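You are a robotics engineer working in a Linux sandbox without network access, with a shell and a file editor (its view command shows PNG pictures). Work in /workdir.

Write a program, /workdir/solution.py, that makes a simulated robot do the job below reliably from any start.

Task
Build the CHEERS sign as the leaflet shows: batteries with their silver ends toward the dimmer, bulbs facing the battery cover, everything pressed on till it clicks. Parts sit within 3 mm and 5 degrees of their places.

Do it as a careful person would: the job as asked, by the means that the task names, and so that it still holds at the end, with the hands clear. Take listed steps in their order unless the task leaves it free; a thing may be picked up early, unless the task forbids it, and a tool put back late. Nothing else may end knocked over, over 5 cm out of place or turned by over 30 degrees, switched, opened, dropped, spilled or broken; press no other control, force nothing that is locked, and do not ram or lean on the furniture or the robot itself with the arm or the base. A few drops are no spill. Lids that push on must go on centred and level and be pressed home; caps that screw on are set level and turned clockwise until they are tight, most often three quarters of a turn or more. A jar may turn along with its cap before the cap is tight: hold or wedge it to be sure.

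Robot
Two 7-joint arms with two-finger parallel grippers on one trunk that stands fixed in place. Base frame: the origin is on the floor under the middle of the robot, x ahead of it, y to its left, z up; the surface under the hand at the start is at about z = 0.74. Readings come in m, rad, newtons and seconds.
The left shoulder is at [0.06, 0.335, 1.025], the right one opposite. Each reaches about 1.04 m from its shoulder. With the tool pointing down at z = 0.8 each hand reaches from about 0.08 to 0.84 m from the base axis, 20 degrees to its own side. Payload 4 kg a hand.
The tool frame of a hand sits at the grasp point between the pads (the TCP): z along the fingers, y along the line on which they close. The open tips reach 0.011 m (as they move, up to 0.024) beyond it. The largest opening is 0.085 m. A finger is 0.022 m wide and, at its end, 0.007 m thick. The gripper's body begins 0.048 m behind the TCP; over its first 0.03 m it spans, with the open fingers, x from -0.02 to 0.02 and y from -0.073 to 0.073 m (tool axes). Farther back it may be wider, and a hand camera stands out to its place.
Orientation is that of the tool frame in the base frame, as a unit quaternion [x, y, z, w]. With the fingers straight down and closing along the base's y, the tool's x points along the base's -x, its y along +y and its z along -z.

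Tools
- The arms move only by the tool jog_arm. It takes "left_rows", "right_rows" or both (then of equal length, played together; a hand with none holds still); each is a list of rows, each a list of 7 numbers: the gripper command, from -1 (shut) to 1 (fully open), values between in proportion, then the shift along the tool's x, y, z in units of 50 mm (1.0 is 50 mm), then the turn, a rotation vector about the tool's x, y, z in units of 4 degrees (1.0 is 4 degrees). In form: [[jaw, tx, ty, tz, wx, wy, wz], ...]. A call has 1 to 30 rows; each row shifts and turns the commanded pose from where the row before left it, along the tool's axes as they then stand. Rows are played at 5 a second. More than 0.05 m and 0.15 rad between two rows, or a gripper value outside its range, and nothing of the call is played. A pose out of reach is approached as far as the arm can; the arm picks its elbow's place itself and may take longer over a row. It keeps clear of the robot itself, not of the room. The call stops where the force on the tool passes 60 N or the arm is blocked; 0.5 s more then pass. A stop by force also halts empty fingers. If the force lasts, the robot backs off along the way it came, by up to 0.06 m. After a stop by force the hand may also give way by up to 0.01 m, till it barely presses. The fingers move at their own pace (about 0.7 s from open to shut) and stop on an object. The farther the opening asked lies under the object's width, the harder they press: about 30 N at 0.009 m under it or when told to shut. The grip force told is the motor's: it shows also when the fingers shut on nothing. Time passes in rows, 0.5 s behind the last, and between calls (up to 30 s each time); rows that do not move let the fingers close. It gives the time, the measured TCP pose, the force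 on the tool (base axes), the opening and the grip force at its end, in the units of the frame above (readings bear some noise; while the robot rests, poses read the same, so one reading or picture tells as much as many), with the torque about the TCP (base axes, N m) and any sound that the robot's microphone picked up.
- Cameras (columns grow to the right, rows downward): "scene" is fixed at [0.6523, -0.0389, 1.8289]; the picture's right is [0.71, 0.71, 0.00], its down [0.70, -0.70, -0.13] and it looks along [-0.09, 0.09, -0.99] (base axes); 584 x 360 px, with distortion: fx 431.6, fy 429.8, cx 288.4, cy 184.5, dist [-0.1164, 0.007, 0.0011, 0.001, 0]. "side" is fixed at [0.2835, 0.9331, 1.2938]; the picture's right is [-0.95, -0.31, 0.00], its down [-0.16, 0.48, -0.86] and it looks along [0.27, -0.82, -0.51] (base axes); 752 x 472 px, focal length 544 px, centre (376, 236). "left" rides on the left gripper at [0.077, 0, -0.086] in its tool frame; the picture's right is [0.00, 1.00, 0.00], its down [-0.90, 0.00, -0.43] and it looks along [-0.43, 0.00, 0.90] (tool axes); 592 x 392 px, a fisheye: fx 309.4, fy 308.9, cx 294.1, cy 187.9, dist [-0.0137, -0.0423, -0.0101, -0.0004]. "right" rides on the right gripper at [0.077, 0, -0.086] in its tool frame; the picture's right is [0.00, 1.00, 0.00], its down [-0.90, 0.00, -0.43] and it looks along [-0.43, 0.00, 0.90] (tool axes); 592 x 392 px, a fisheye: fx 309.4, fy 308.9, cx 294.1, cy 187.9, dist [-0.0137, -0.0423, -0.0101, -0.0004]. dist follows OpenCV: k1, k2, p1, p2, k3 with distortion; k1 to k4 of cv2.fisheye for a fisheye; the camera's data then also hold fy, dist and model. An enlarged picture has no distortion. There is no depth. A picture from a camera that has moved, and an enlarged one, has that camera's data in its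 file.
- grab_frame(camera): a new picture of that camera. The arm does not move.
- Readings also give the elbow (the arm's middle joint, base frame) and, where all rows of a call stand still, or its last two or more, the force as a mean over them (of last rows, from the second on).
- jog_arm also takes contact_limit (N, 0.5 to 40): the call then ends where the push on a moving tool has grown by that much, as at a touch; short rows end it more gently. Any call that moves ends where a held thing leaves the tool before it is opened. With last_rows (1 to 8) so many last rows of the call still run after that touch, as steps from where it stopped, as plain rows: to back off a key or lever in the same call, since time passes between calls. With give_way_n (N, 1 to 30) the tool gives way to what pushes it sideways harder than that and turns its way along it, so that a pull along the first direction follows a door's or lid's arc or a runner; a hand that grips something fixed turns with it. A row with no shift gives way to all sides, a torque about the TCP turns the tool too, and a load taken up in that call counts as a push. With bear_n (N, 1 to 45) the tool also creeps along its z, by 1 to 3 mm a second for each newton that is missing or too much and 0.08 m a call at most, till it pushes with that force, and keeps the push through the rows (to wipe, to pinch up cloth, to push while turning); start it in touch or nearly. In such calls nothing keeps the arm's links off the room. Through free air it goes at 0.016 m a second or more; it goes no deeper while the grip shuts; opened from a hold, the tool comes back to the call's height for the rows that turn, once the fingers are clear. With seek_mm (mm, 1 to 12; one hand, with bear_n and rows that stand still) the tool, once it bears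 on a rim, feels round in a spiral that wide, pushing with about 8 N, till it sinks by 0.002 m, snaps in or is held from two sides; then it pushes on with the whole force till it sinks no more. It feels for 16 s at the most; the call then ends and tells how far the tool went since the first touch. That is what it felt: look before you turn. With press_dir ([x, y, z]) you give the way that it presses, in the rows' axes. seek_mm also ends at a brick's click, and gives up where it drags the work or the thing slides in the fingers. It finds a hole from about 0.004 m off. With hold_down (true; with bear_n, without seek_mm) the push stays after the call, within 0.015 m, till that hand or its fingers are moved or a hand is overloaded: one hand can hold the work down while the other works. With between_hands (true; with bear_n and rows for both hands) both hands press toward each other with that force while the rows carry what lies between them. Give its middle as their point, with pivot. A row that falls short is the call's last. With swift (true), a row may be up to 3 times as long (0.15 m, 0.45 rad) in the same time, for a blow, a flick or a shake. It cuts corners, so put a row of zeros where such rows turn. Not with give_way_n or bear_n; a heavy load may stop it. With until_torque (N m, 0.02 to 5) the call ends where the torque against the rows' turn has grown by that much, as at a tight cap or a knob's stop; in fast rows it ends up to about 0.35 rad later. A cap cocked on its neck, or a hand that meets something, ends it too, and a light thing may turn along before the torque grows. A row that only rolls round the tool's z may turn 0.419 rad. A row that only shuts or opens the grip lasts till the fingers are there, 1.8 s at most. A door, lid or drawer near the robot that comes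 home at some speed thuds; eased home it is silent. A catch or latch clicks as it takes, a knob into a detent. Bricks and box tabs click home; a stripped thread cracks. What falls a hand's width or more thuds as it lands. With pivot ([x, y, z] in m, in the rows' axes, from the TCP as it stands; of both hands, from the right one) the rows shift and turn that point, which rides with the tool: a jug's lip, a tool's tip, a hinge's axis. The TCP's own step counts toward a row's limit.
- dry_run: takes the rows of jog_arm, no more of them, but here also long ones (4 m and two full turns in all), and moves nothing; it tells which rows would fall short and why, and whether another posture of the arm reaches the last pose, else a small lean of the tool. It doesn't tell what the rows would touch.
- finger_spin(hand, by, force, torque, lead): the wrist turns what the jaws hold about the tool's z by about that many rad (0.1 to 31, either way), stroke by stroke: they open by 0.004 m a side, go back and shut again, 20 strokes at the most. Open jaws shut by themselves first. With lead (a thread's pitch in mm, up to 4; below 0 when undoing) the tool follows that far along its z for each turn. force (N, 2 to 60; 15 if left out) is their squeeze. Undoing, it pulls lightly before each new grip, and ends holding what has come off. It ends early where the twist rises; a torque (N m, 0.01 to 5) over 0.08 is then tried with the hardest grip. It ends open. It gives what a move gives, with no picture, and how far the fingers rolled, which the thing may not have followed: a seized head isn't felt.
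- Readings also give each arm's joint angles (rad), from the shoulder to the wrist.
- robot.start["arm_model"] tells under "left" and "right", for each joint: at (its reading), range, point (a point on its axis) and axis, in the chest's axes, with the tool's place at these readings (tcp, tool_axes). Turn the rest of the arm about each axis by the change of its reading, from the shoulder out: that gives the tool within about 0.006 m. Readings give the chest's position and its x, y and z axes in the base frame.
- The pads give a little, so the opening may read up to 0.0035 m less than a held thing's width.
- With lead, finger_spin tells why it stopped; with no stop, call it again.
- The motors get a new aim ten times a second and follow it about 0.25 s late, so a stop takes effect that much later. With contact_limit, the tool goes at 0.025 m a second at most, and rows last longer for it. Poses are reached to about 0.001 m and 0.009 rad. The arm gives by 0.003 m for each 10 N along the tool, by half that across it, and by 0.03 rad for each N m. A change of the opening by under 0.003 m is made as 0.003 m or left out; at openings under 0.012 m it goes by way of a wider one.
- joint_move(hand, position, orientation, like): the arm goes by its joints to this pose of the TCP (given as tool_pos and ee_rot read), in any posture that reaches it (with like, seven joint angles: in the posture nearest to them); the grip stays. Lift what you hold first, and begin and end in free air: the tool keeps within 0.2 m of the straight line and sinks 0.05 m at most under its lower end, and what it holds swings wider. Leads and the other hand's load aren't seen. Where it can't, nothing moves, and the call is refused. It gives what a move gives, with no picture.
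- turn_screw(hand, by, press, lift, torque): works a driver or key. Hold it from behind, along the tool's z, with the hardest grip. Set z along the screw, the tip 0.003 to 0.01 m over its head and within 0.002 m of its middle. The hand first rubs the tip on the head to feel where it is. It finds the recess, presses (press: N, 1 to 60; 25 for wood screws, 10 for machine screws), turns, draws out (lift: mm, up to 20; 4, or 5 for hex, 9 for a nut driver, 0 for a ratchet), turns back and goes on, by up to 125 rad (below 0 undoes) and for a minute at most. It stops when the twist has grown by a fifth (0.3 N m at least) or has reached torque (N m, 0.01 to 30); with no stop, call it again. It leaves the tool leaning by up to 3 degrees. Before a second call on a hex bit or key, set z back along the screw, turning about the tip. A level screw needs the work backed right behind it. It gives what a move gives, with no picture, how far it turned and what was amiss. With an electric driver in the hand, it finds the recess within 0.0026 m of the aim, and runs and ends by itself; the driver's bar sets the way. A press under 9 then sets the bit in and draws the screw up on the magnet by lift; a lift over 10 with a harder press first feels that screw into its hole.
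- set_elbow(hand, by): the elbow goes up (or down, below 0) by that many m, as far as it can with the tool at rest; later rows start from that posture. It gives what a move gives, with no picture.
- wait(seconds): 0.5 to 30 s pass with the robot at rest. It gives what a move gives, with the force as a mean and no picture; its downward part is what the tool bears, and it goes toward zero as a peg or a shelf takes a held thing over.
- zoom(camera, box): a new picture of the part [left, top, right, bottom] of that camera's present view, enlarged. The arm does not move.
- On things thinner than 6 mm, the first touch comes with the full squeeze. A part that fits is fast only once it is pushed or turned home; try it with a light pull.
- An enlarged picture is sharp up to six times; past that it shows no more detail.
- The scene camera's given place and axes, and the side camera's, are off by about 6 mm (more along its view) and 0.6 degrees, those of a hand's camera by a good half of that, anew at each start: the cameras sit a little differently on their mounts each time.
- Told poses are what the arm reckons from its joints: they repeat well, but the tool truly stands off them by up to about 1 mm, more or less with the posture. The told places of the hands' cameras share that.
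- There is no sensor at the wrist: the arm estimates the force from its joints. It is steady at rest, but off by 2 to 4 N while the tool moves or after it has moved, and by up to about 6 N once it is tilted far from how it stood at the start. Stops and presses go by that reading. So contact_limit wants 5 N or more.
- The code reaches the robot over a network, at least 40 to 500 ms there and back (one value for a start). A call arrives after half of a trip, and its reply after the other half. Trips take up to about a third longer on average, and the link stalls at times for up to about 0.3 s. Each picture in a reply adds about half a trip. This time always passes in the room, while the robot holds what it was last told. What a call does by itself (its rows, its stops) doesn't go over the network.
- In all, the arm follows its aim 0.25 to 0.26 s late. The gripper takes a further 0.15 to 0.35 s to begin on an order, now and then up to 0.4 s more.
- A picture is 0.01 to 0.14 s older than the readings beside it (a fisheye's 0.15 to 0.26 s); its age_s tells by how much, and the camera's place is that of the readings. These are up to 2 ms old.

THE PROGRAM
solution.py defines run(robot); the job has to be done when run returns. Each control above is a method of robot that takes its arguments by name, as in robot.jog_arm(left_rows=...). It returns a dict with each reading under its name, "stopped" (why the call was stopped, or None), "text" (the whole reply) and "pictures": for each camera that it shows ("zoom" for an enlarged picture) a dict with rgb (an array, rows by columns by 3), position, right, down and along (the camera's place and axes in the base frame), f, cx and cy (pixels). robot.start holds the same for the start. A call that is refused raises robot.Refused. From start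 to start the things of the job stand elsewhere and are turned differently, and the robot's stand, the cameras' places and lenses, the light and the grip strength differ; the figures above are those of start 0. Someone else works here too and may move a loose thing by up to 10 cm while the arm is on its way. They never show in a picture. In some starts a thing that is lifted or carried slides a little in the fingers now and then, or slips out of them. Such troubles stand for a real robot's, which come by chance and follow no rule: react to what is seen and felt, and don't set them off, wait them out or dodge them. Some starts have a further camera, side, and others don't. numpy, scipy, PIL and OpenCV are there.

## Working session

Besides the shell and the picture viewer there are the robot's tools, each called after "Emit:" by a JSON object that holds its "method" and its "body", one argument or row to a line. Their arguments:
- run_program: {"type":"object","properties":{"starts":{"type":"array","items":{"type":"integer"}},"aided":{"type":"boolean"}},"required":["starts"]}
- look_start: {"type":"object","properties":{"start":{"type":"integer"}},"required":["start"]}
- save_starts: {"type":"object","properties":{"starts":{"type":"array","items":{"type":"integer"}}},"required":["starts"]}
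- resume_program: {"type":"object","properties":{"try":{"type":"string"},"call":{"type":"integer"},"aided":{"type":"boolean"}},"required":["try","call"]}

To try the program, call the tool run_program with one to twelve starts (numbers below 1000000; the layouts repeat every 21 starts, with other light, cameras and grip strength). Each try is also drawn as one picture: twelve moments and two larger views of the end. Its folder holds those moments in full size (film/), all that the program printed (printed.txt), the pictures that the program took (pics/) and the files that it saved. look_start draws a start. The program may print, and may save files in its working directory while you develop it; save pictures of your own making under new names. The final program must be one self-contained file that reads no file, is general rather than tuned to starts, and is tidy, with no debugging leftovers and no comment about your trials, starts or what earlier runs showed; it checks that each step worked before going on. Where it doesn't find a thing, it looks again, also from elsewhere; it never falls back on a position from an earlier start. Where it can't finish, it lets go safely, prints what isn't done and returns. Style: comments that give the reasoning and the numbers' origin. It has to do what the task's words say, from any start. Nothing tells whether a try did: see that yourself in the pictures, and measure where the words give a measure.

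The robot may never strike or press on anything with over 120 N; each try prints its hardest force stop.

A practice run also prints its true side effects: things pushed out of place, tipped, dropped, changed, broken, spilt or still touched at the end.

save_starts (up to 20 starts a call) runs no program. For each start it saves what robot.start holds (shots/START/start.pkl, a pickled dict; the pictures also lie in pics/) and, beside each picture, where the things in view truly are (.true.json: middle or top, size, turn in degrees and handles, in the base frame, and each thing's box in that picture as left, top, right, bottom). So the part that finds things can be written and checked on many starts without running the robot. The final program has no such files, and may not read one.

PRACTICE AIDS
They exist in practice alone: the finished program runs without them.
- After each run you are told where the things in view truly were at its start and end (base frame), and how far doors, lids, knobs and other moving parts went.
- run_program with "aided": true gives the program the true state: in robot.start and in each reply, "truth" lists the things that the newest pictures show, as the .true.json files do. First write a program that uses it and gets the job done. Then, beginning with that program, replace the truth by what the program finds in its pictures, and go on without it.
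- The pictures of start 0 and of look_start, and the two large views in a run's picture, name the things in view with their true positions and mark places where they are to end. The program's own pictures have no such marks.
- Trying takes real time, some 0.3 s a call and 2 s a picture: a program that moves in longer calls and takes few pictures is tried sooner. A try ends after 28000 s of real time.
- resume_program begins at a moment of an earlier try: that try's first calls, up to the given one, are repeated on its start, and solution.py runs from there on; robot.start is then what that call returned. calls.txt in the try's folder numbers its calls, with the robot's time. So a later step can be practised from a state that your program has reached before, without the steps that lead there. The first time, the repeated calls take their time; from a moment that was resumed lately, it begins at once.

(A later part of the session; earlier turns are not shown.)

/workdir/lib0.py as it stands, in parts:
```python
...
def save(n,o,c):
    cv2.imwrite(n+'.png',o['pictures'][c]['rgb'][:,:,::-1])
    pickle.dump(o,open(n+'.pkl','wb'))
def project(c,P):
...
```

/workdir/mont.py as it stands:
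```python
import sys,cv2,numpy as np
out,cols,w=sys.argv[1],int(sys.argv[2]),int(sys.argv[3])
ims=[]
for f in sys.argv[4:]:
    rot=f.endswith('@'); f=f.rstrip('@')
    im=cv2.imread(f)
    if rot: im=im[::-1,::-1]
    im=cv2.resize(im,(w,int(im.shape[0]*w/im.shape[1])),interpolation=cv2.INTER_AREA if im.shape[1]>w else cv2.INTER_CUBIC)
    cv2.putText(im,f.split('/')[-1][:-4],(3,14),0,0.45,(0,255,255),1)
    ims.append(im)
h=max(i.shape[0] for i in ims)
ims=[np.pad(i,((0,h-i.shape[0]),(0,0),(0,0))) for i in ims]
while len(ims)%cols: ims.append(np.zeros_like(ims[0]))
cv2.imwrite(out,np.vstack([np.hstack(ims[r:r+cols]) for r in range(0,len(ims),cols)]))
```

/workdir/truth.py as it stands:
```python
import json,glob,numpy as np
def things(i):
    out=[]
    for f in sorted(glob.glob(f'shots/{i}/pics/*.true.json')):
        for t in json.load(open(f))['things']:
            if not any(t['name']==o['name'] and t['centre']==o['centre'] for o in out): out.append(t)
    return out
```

View /workdir/v/b.png

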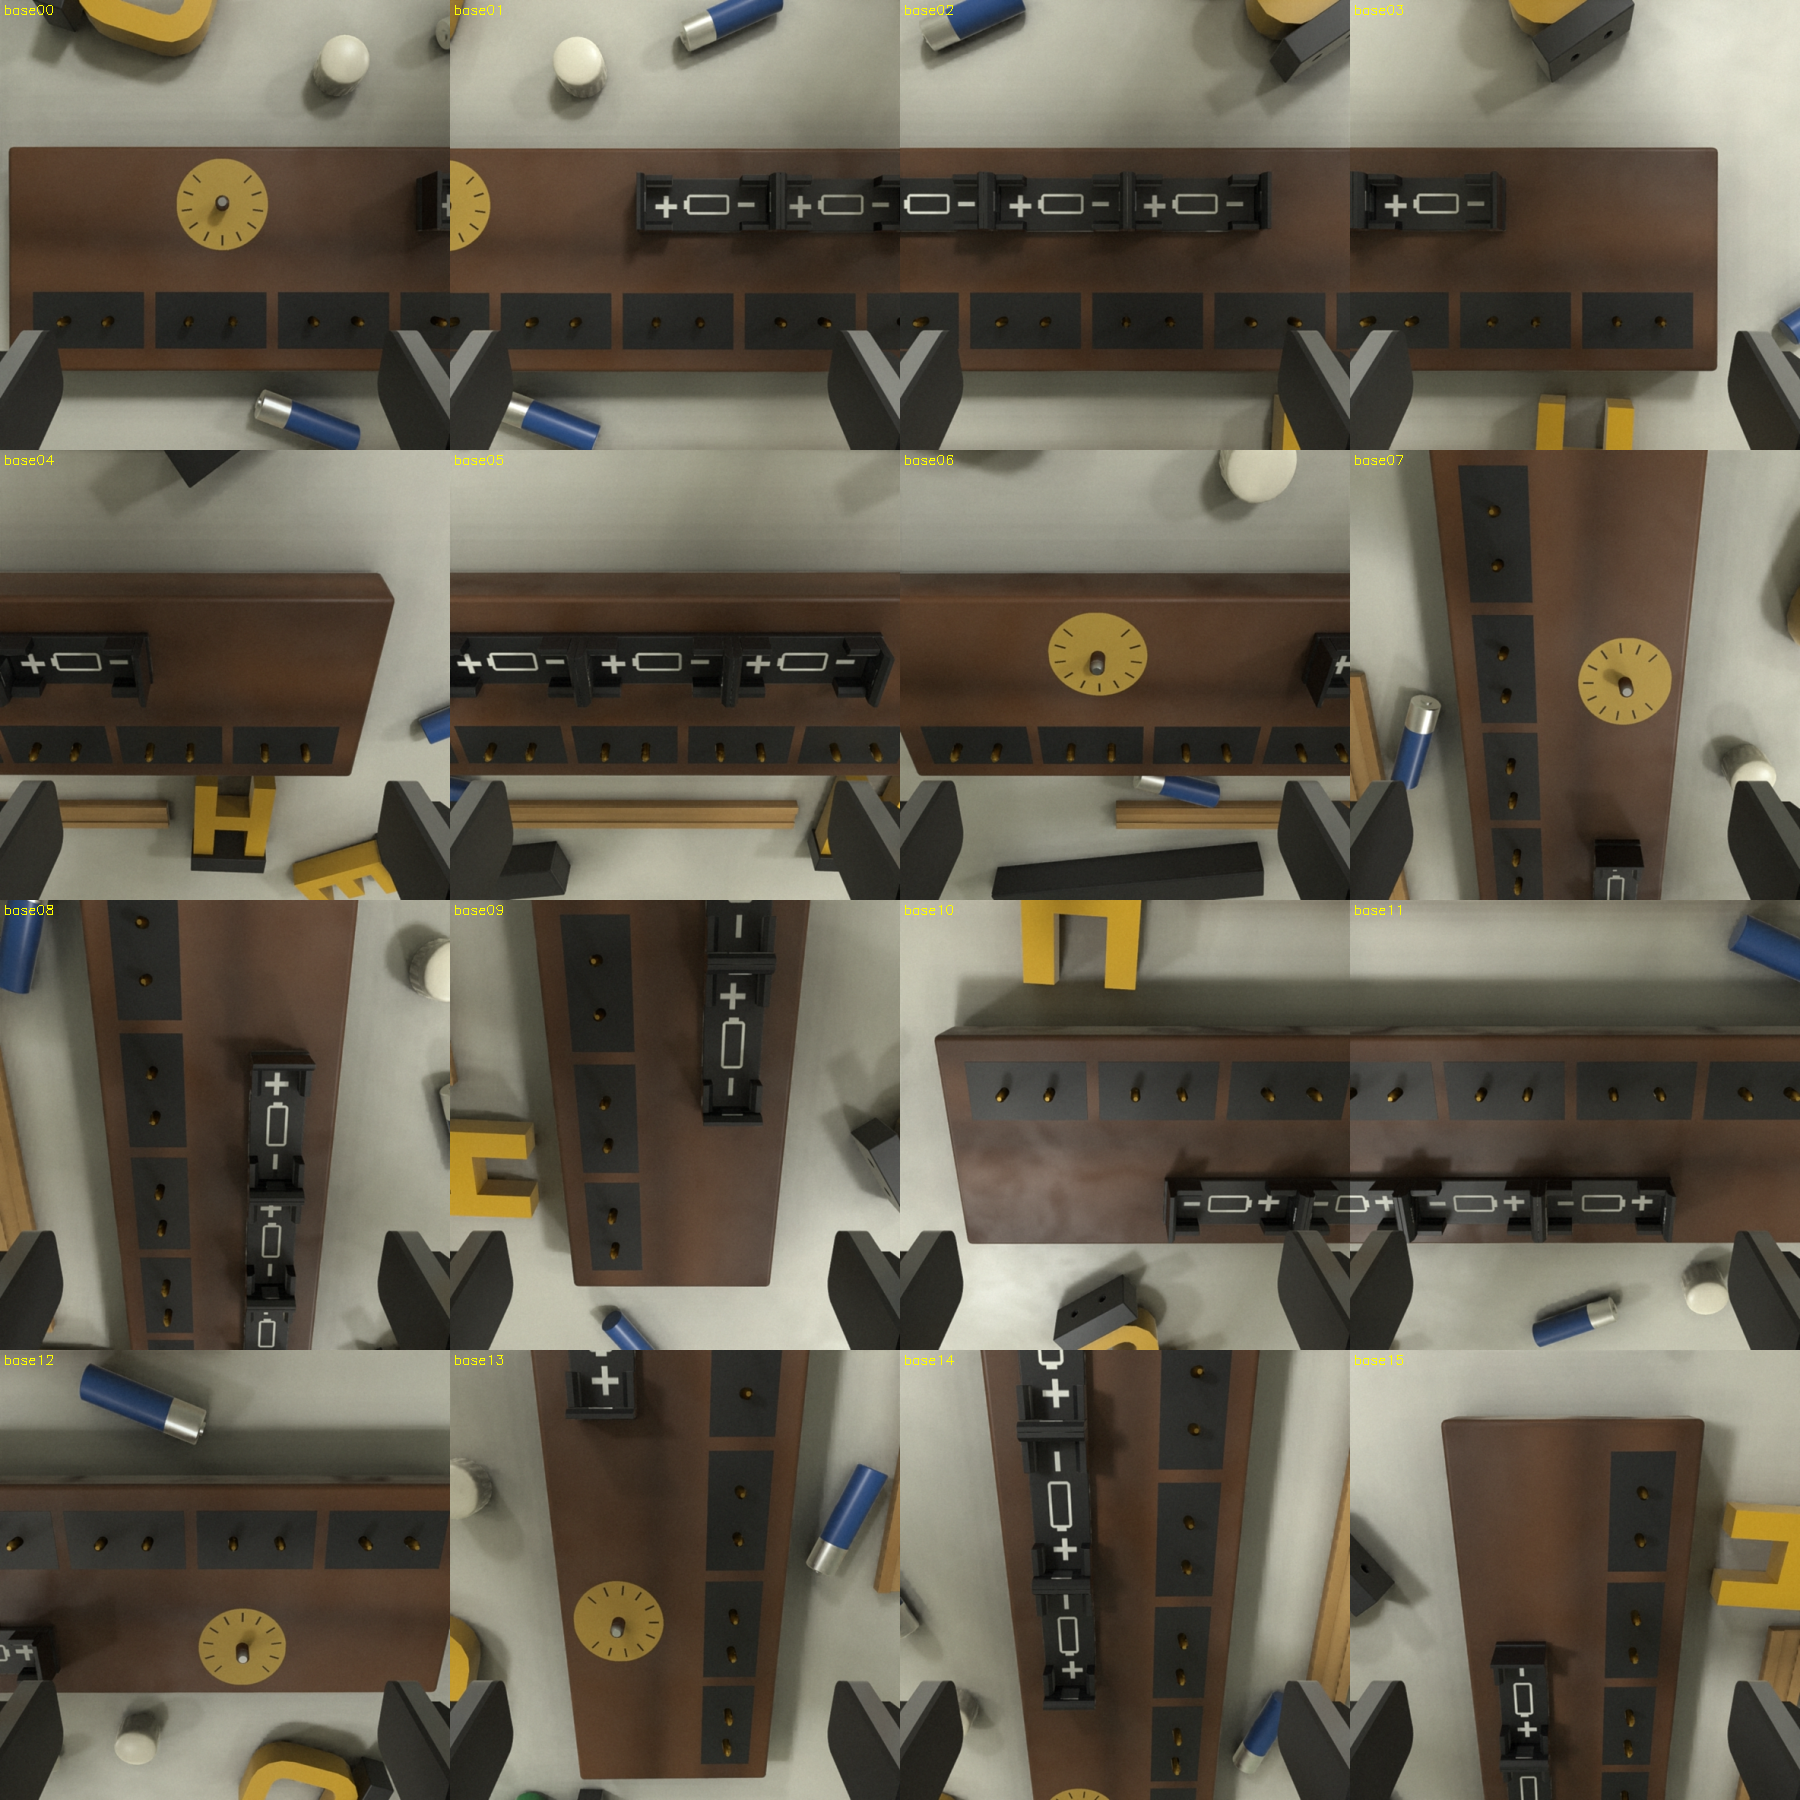

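View /workdir/runs/004_start0/film.png

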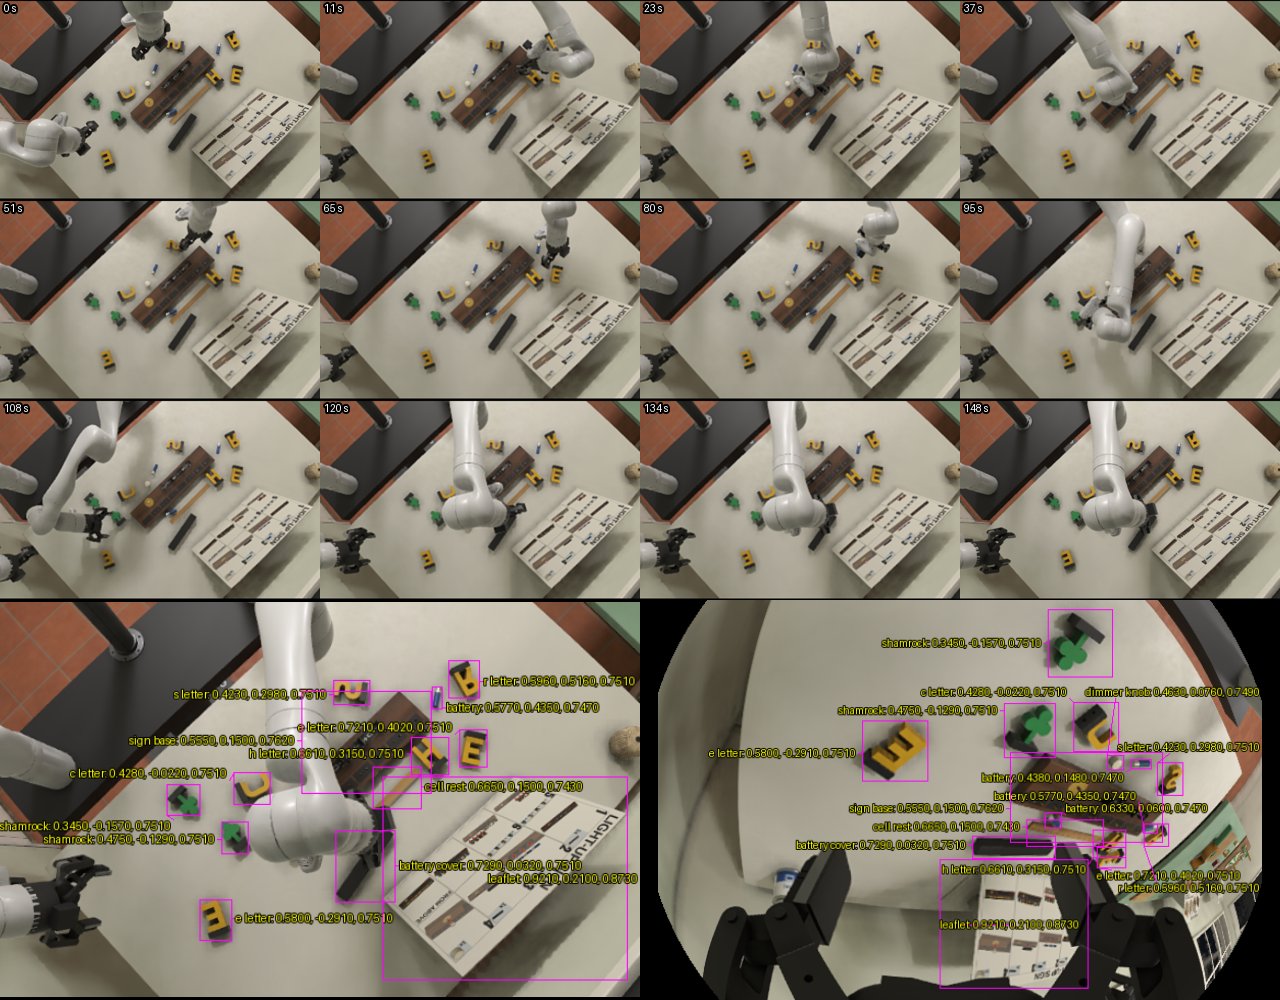

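```bash
cd /workdir; cat > ortho.py <<'EOF'
import numpy as np,cv2
from lib0 import project
def ortho(c,x0,x1,y0,y1,z,res):
    xs=np.arange(x1,x0,-res); ys=np.arange(y1,y0,-res)
    X,Y=np.meshgrid(xs,ys,indexing='ij')
    P=np.stack([X,Y,np.full_like(X,z)],-1).reshape(-1,3)
    uv=project(c,P).reshape(*X.shape,2).astype(np.float32)
    d=(P-c['position']); ok=(d@c['along']/np.linalg.norm(d,axis=1)>0.55).reshape(X.shape)
    uv[~ok]=-10
    return cv2.remap(c['rgb'][:,:,::-1].copy(),uv[...,0],uv[...,1],cv2.INTER_LINEAR)
EOF
python3 -c "
from ortho import *
import pickle
from truth import things
ims=[]
for i in [0,2,7,8,9,10,11,14,18]:
    s=pickle.load(open(f'shots/{i}/start.pkl','rb'))
    im=ortho(s['pictures']['scene'],-0.1,1.3,-0.9,1.1,0.74,0.0033)
    for x in np.arange(0,1.3,0.2): 
        r=int((1.3-x)/0.0033); cv2.line(im,(0,r),(700,r),(255,255,0),1); cv2.putText(im,'%.1f'%x,(0,r),0,0.4,(0,255,255))
    for y in np.arange(-0.8,1.1,0.2): 
        r=int((1.1-y)/0.0033); cv2.line(im,(r,0),(r,700),(255,255,0),1); cv2.putText(im,'%.1f'%y,(r,10),0,0.4,(0,255,255))
    b=[t['centre'] for t in things(i) if t['name']=='sign base'][0]
    cv2.putText(im,f'{i} {b[:2]}',(30,410),0,0.6,(0,255,255),2)
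    ims.append(im)
cv2.imwrite('v/a.png',np.vstack([np.hstack(ims[r*3:r*3+3]) for r in range(3)]))
"; python3 mont.py v/b.png 3 600 shots/{1,5,9,11,14,18}/pics/000_side.png
```

```text
(no output)
```

View /workdir/v/a.png

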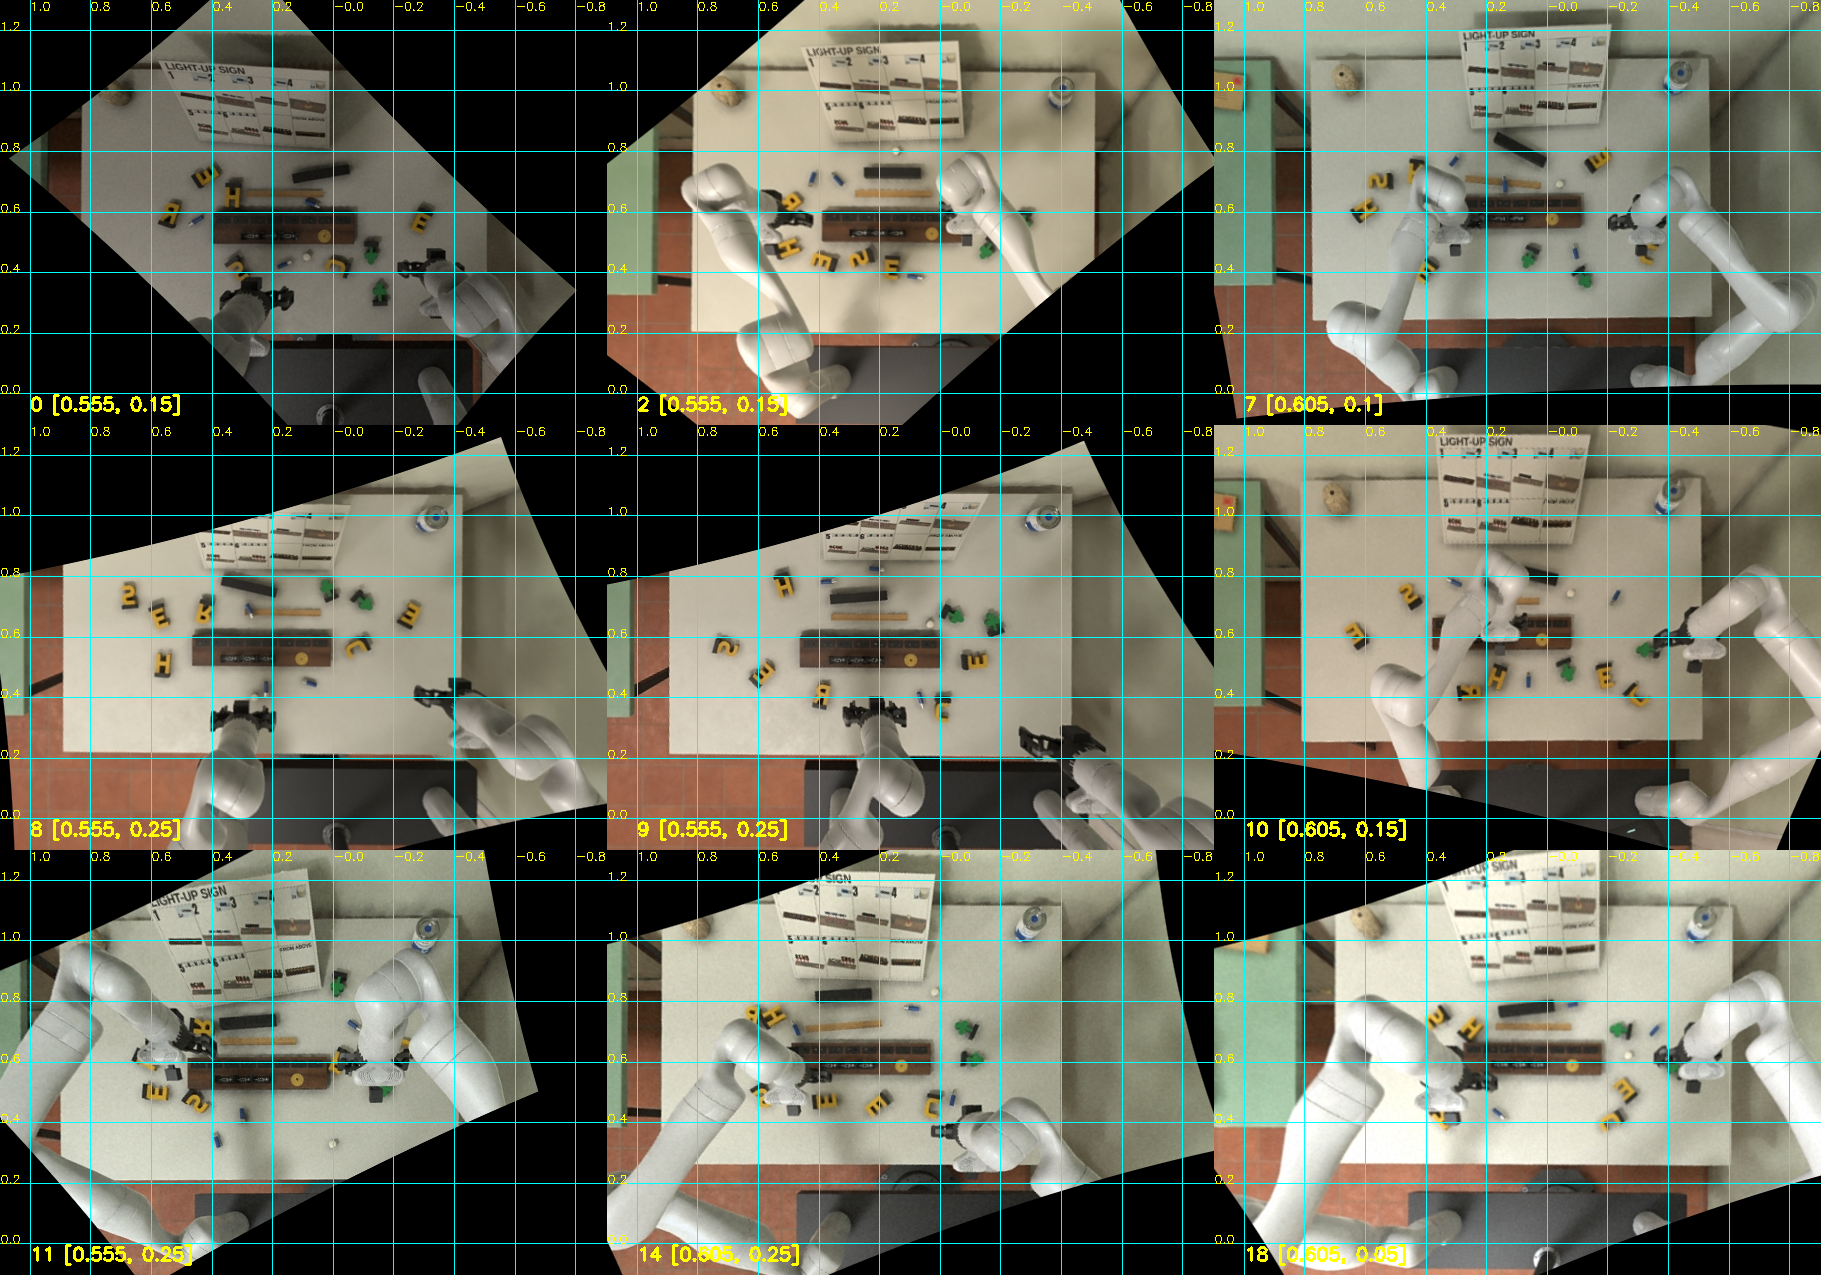

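View /workdir/v/b.png

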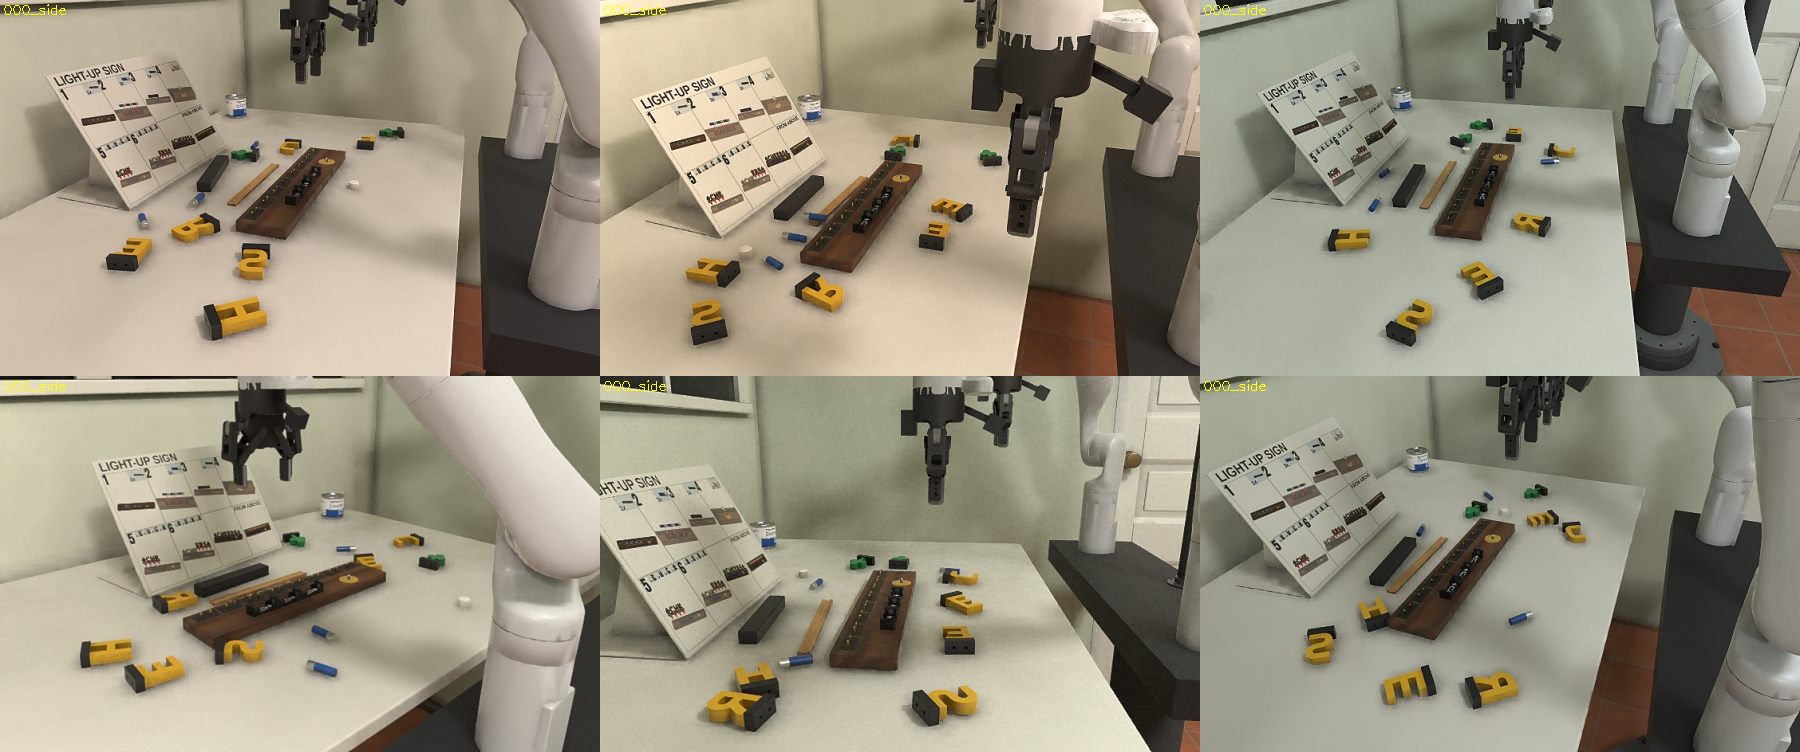

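```bash
cd /workdir; cat > grid.py <<'EOF'
import numpy as np,cv2
from lib0 import project
def plane(c,O,U,V,u0,u1,v0,v1,res,step=10,gain=1.0,gamma=1.0):
    """picture of the plane O+u*U+v*V (mm), u to the right, v up"""
    us=np.arange(u0,u1,res)+res/2; vs=np.arange(v1,v0,-res)-res/2
    A,B=np.meshgrid(us,vs)
    P=np.array(O)+(A[...,None]*np.array(U)+B[...,None]*np.array(V))/1000
    uv=project(c,P.reshape(-1,3)).reshape(*A.shape,2).astype(np.float32)
    im=cv2.remap(c['rgb'][:,:,::-1].copy(),uv[...,0],uv[...,1],cv2.INTER_CUBIC)
    im=(np.clip(gain*(im/255.)**gamma,0,1)*255).astype(np.uint8)
    if step:
        ov=im.copy()
        for u in range(int(np.ceil(u0/step))*step,int(u1),step):
            x=int(round((u-u0)/res-0.5)); cv2.line(ov,(x,0),(x,9999),(255,255,0),1); cv2.putText(im,str(u),(x+1,10),0,0.35,(0,0,255)); cv2.putText(ov,str(u),(x+1,10),0,0.35,(0,0,255))
        for v in range(int(np.ceil(v0/step))*step,int(v1),step):
            y=int(round((v1-v)/res-0.5)); cv2.line(ov,(0,y),(9999,y),(255,255,0),1); cv2.putText(im,str(v),(0,y-1),0,0.35,(0,0,255)); cv2.putText(ov,str(v),(0,y-1),0,0.35,(0,0,255))
        im=cv2.addWeighted(im,0.7,ov,0.3,0)
    return im
EOF
python3 -c "
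from grid import *
import pickle
P=[pickle.load(open(f'runs/004_start0/base{k:02d}.pkl','rb'))['pictures']['zoom'] for k in range(16)]
rows=[]
for k,(u0,u1) in [(0,(30,235)),(1,(-75,130)),(2,(-170,35)),(3,(-235,-30))]:
    rows.append(plane(P[k],[0.555,0.15,0.765],[0,-1,0],[1,0,0],u0,u1,-55,55,0.22,gamma=0.7))
cv2.imwrite('v/a.png',np.vstack([np.hstack(rows[:2]),np.hstack(rows[2:])]))
"
```

```text
(no output)
```

View /workdir/v/a.png

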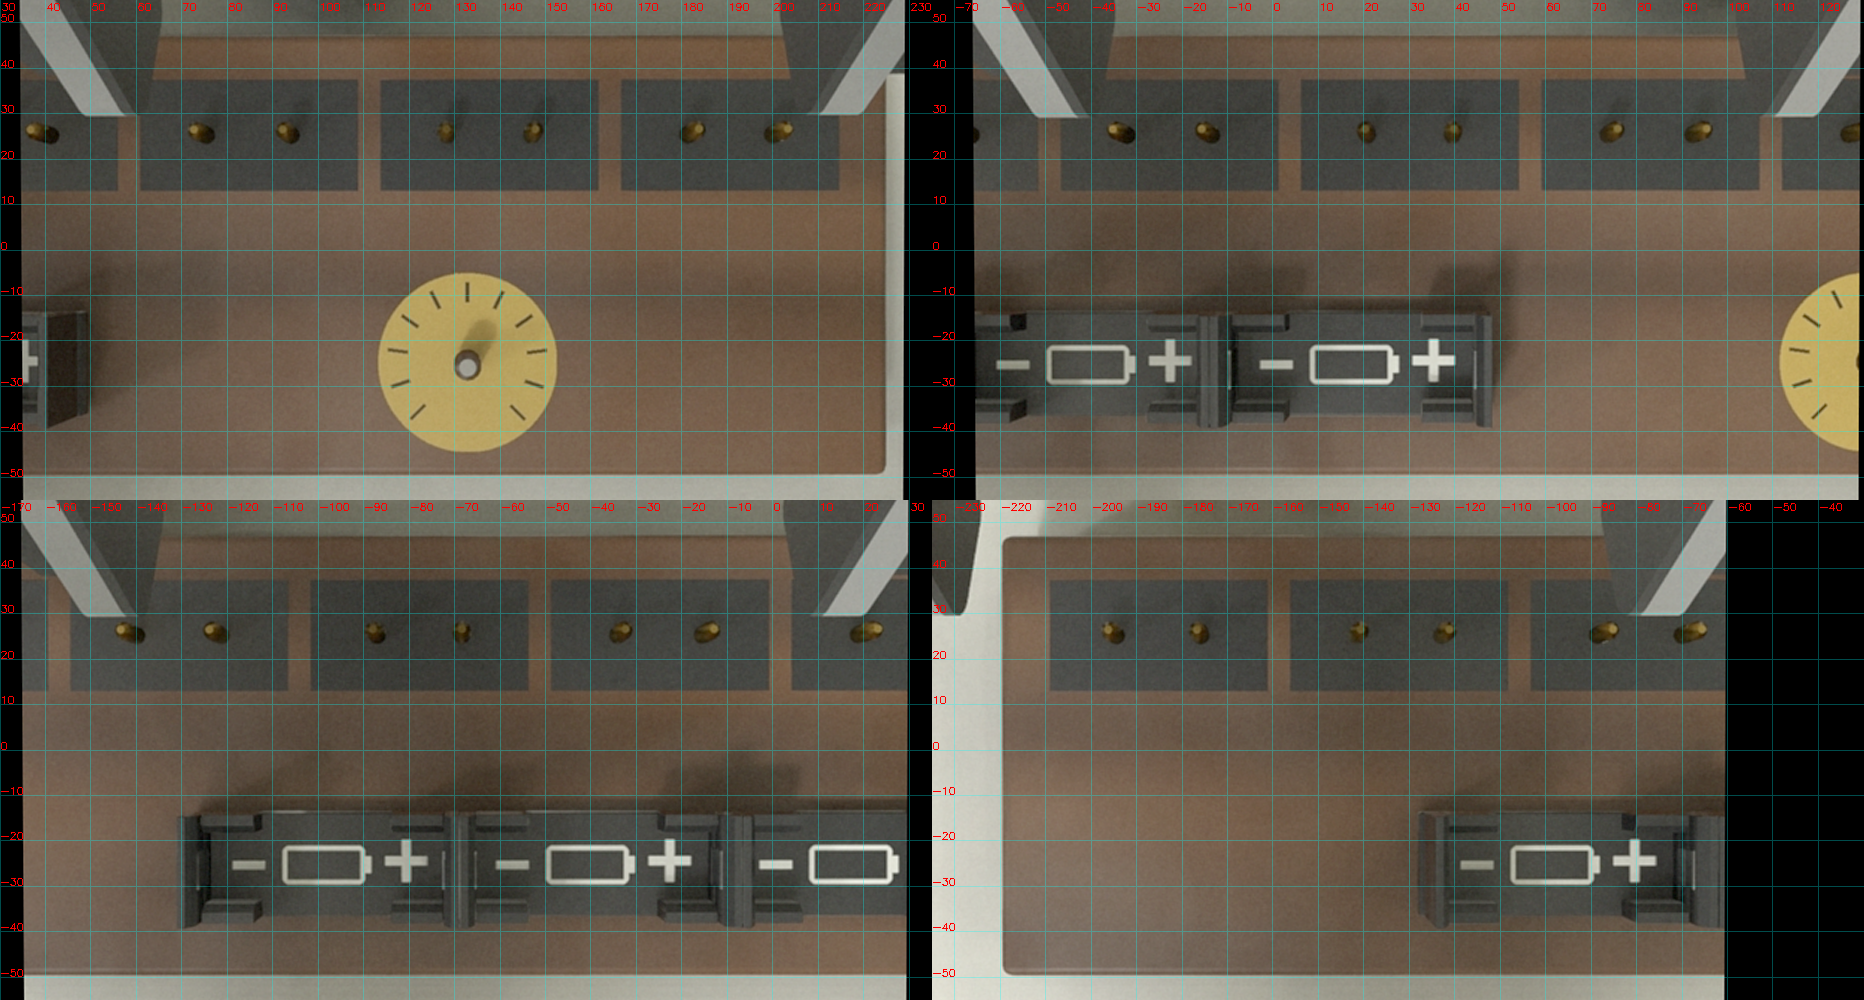

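```bash
cd /workdir; cat > ba.py <<'EOF'
import numpy as np,cv2,pickle
from scipy.spatial.transform import Rotation as Rot
from scipy.optimize import least_squares
from scipy.ndimage import map_coordinates, gaussian_filter1d
from lib0 import project
def corrected(c,d):
    R=np.stack([c['right'],c['down'],c['along']],1)
    o=dict(c); o['position']=c['position']+R@d[:3]/1000
    R=R@Rot.from_rotvec(np.radians(d[3:6])).as_matrix()
    o['right'],o['down'],o['along']=R.T
    return o
if __name__=='__main__':
    P=[pickle.load(open(f'runs/004_start0/base{k:02d}.pkl','rb'))['pictures']['zoom'] for k in range(16)]
    names='bx by yaw top pitch pw ph pv du dv dr hu hp hv hz sw sh'.split()
    g0=np.array([553.5,148,-90,763,54,49,25,27,131,-23.5,20,-44,58,-23.5,2,18.5,8.6])
    def model(g):
        G=dict(zip(names,g)); pts=[];nrm=[];ch=[]
        def rect(cx,cy,w,h,z,c,n=6,sides='lrtb'):
            for t in np.linspace(-0.4,0.4,n):
                for s,p,q in [('r',(w/2,t*h),(1,0)),('l',(-w/2,t*h),(-1,0)),('t',(t*w,h/2),(0,1)),('b',(t*w,-h/2),(0,-1))]:
                    if s in sides: pts.append((cx+p[0],cy+p[1],z)); nrm.append((*q,0)); ch.append(c)
        for i in range(8): rect((i-3.5)*G['pitch'],G['pv'],G['pw'],G['ph'],0,0)
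        for a in np.linspace(0,2*np.pi,60,endpoint=False):
            pts.append((G['du']+G['dr']*np.cos(a),G['dv']+G['dr']*np.sin(a),0)); nrm.append((np.cos(a),np.sin(a),0)); ch.append(1)
        for i in range(3): rect(G['hu']+(i-1)*G['hp'],G['hv'],G['sw'],G['sh'],G['hz'],2,sides='ltb')
        R=Rot.from_euler('z',G['yaw'],degrees=True).as_matrix()
        return (np.array(pts)@R.T+[G['bx'],G['by'],G['top']])/1000,np.array(nrm)@R.T,np.array(ch)
    W=np.array([[-1,0.5,0.5],[0.5,0.5,-1],[.33,.33,.33]])
    x=np.r_[np.zeros(6),g0]
    for rad in [14,10,6,4,3,3]:
        X,N,ch=model(x[6:]); obs=[]
        for c in P:
            cc=corrected(c,x[:6]); uv=project(cc,X)
            T=np.cross([0,0,1],N); t=project(cc,X+T*1e-3)-uv; n=np.stack([t[:,1],-t[:,0]],1); n/=np.linalg.norm(n,axis=1)[:,None]
            n*=np.sign(((project(cc,X+N*1e-3)-uv)*n).sum(1))[:,None]
            s=np.arange(-rad-2,rad+2.01,0.5)
            Q=uv[:,None]+s[None,:,None]*n[:,None]
            img=cv2.GaussianBlur(c['rgb'].astype(np.float32),(0,0),0.7)
            pr=cv2.remap(img,Q[...,0].astype(np.float32),Q[...,1].astype(np.float32),cv2.INTER_LINEAR)
            pr=(pr*W[ch][:,None]).sum(-1)
            d=-gaussian_filter1d(pr,1.5,axis=1,order=1)[:,4:-4]*2
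            k=np.clip(d.argmax(1),1,d.shape[1]-2); i=np.arange(len(k))
            a,b,e=d[i,k-1],d[i,k],d[i,k+1]
            off=s[4:-4][k]+0.5*np.clip(0.5*(a-e)/(a-2*b+e-1e-9),-1,1)
            ok=(uv>15).all(1)&(uv<577).all(1)&(b>np.array([3,10,10])[ch])&~((uv[:,1]>425)&(abs(uv[:,0]-296)>195))
            obs.append((ok,uv+off[:,None]*n,n))
        def res(x):
            X,_,_=model(x[6:])
            return np.concatenate([((project(corrected(c,x[:6]),X)-q)*n).sum(1)[ok] for c,(ok,q,n) in zip(P,obs)]+[[x[6+7]-27]])
        r=least_squares(res,x,loss='cauchy',f_scale=max(0.4,rad/8)); x=r.x
        print(rad,len(r.fun),np.median(abs(r.fun)).round(3),x[:6].round(2),dict(zip(names,x[6:].round(2).tolist())))
    i=0
    for k,(ok,q,n) in enumerate(obs):
        print(k,ok.sum(),np.median(abs(r.fun[i:i+ok.sum()])).round(2),end='; '); i+=ok.sum()
    np.save('cal0_left.npy',x[:6])
EOF
python3 ba.py
```

```text
14 1853 0.309 [ 1.22  2.28 -5.7   0.22  0.    0.05] {'bx': 555.21, 'by': 148.24, 'yaw': -90.0, 'top': 766.36, 'pitch': 54.0, 'pw': 48.97, 'ph': 24.96, 'pv': 27.0, 'du': 130.05, 'dv': -24.05, 'dr': 20.03, 'hu': -44.09, 'hp': 58.01, 'hv': -24.09, 'hz': 4.09, 'sw': 17.8, 'sh': 8.6}
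10 1928 0.281 [ 1.14  2.4  -5.76  0.25  0.02  0.05] {'bx': 555.21, 'by': 148.25, 'yaw': -90.0, 'top': 766.34, 'pitch': 54.0, 'pw': 48.96, 'ph': 24.96, 'pv': 27.0, 'du': 130.08, 'dv': -24.07, 'dr': 20.1, 'hu': -198.96, 'hp': 58.03, 'hv': -24.1, 'hz': 4.1, 'sw': -291.92, 'sh': 8.69}
6 1693 0.3 [ 1.19  2.4  -5.81  0.25  0.01  0.06] {'bx': 555.22, 'by': 148.25, 'yaw': -90.0, 'top': 766.37, 'pitch': 54.0, 'pw': 48.96, 'ph': 24.97, 'pv': 27.0, 'du': 130.07, 'dv': -24.08, 'dr': 20.1, 'hu': 411.88, 'hp': 58.03, 'hv': -24.9, 'hz': 4.23, 'sw': 929.77, 'sh': 6.05}
4 1682 0.291 [ 1.16  2.51 -5.8   0.28  0.02  0.06] {'bx': 555.22, 'by': 148.25, 'yaw': -90.0, 'top': 766.37, 'pitch': 53.99, 'pw': 48.96, 'ph': 24.96, 'pv': 27.0, 'du': 130.07, 'dv': -24.09, 'dr': 20.1, 'hu': 297.85, 'hp': 58.03, 'hv': -26.19, 'hz': 4.21, 'sw': 701.8, 'sh': 6.37}
3 1674 0.286 [ 1.19  2.55 -5.79  0.29  0.01  0.06] {'bx': 555.22, 'by': 148.25, 'yaw': -90.0, 'top': 766.36, 'pitch': 53.99, 'pw': 48.95, 'ph': 24.96, 'pv': 27.0, 'du': 130.07, 'dv': -24.09, 'dr': 20.1, 'hu': 335.6, 'hp': 58.04, 'hv': -25.68, 'hz': 4.21, 'sw': 777.23, 'sh': 5.5}
3 1687 0.284 [ 1.15  2.54 -5.79  0.29  0.02  0.08] {'bx': 555.22, 'by': 148.24, 'yaw': -90.0, 'top': 766.36, 'pitch': 53.99, 'pw': 48.95, 'ph': 24.96, 'pv': 27.0, 'du': 130.06, 'dv': -24.09, 'dr': 20.1, 'hu': 117.95, 'hp': 58.03, 'hv': -180.85, 'hz': 4.21, 'sw': 342.01, 'sh': 317.56}
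0 128 0.19; 1 108 0.43; 2 91 0.26; 3 66 0.92; 4 69 0.21; 5 104 0.27; 6 146 0.35; 7 149 0.2; 8 102 0.22; 9 78 0.32; 10 77 0.51; 11 88 0.36; 12 133 0.18; 13 144 0.42; 14 111 0.51; 15 92 0.14; 
```

```bash
cd /workdir; python3 -c "
import pickle,numpy as np
from scipy.spatial.transform import Rotation as Rot
np.set_printoptions(precision=4,suppress=True)
for st in [0,5,11]:
  s=pickle.load(open(f'shots/{st}/start.pkl','rb'))
  for side in ['left','right']:
    m=s['arm_model'][side]
    T=np.eye(4);out=[]
    for at,p,a in zip(m['at'],m['point'],m['axis']):
        out.append(np.r_[(T@np.r_[p,1])[:3],T[:3,:3]@a])
        R=Rot.from_rotvec(np.array(a)*-at).as_matrix(); M=np.eye(4);M[:3,:3]=R;M[:3,3]=p-R@p; T=T@M
    print(st,side,s['chest position'],s['chest axes']);
    if st==0: print(np.array(out))
    print((T@np.r_[m['tcp'],1])[:3],(T[:3,:3]@np.array(m['tool_axes']).T).T.ravel())
"
```

```text
0 left [0.0002, -0.0001, 1.0249] [[1.0, 0.0004, 0.0], [-0.0004, 1.0, 0.0], [0.0, 0.0, 1.0]]
[[ 0.06    0.33   -0.1284  0.      0.     -1.    ]
 [ 0.06    0.3354  0.      0.0001  1.      0.    ]
 [ 0.0601  0.3418  0.2104  0.0001 -0.      1.    ]
 [ 0.06    0.3354  0.4208 -0.      1.     -0.    ]
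 [ 0.06    0.3289  0.6292  0.0002  0.      1.    ]
 [ 0.0601  0.3288  0.7351 -0.0001  1.      0.    ]
 [ 0.0602  0.3286  0.9025  0.0001 -0.      1.    ]]
[0.0603 0.3287 1.0446] [-1.     -0.0001  0.0001  0.0001 -1.     -0.      0.0001 -0.      1.    ]
0 right [0.0002, -0.0001, 1.0249] [[1.0, 0.0004, 0.0], [-0.0004, 1.0, 0.0], [0.0, 0.0, 1.0]]
[[ 0.06   -0.33   -0.1284  0.      0.      1.    ]
 [ 0.06   -0.3353  0.      0.0001  1.      0.    ]
 [ 0.06   -0.3417  0.2104  0.     -0.     -1.    ]
 [ 0.0601 -0.3353  0.4208  0.0001  1.     -0.0001]
 [ 0.06   -0.329   0.6291  0.0001 -0.     -1.    ]
 [ 0.06   -0.3288  0.7351  0.0001  1.     -0.0001]
 [ 0.06   -0.3286  0.9026  0.0002 -0.     -1.    ]]
[ 0.06   -0.3286  1.0446] [-1.      0.     -0.0002 -0.     -1.      0.     -0.0002  0.      1.    ]
5 left [-0.0, 0.0002, 1.0249] [[1.0, 0.0004, 0.0], [-0.0004, 1.0, 0.0], [0.0, 0.0, 1.0]]
[0.0601 0.3287 1.0447] [-1.     -0.      0.0002  0.     -1.      0.0001  0.0002  0.0001  1.    ]
5 right [-0.0, 0.0002, 1.0249] [[1.0, 0.0004, 0.0], [-0.0004, 1.0, 0.0], [0.0, 0.0, 1.0]]
[ 0.0601 -0.3286  1.0446] [-1.      0.0001  0.     -0.0001 -1.      0.      0.      0.      1.    ]
11 left [0.0001, -0.0001, 1.0249] [[1.0, 0.0, 0.0], [0.0, 1.0, 0.0], [0.0, 0.0, 1.0]]
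[0.0601 0.3286 1.0447] [-1.     -0.0001  0.0001  0.0001 -1.     -0.0001  0.0001 -0.0001  1.    ]
11 right [0.0001, -0.0001, 1.0249] [[1.0, 0.0, 0.0], [0.0, 1.0, 0.0], [0.0, 0.0, 1.0]]
[ 0.0602 -0.3287  1.0446] [-1.     -0.0001  0.0002  0.0001 -1.     -0.      0.0002 -0.      1.    ]
```

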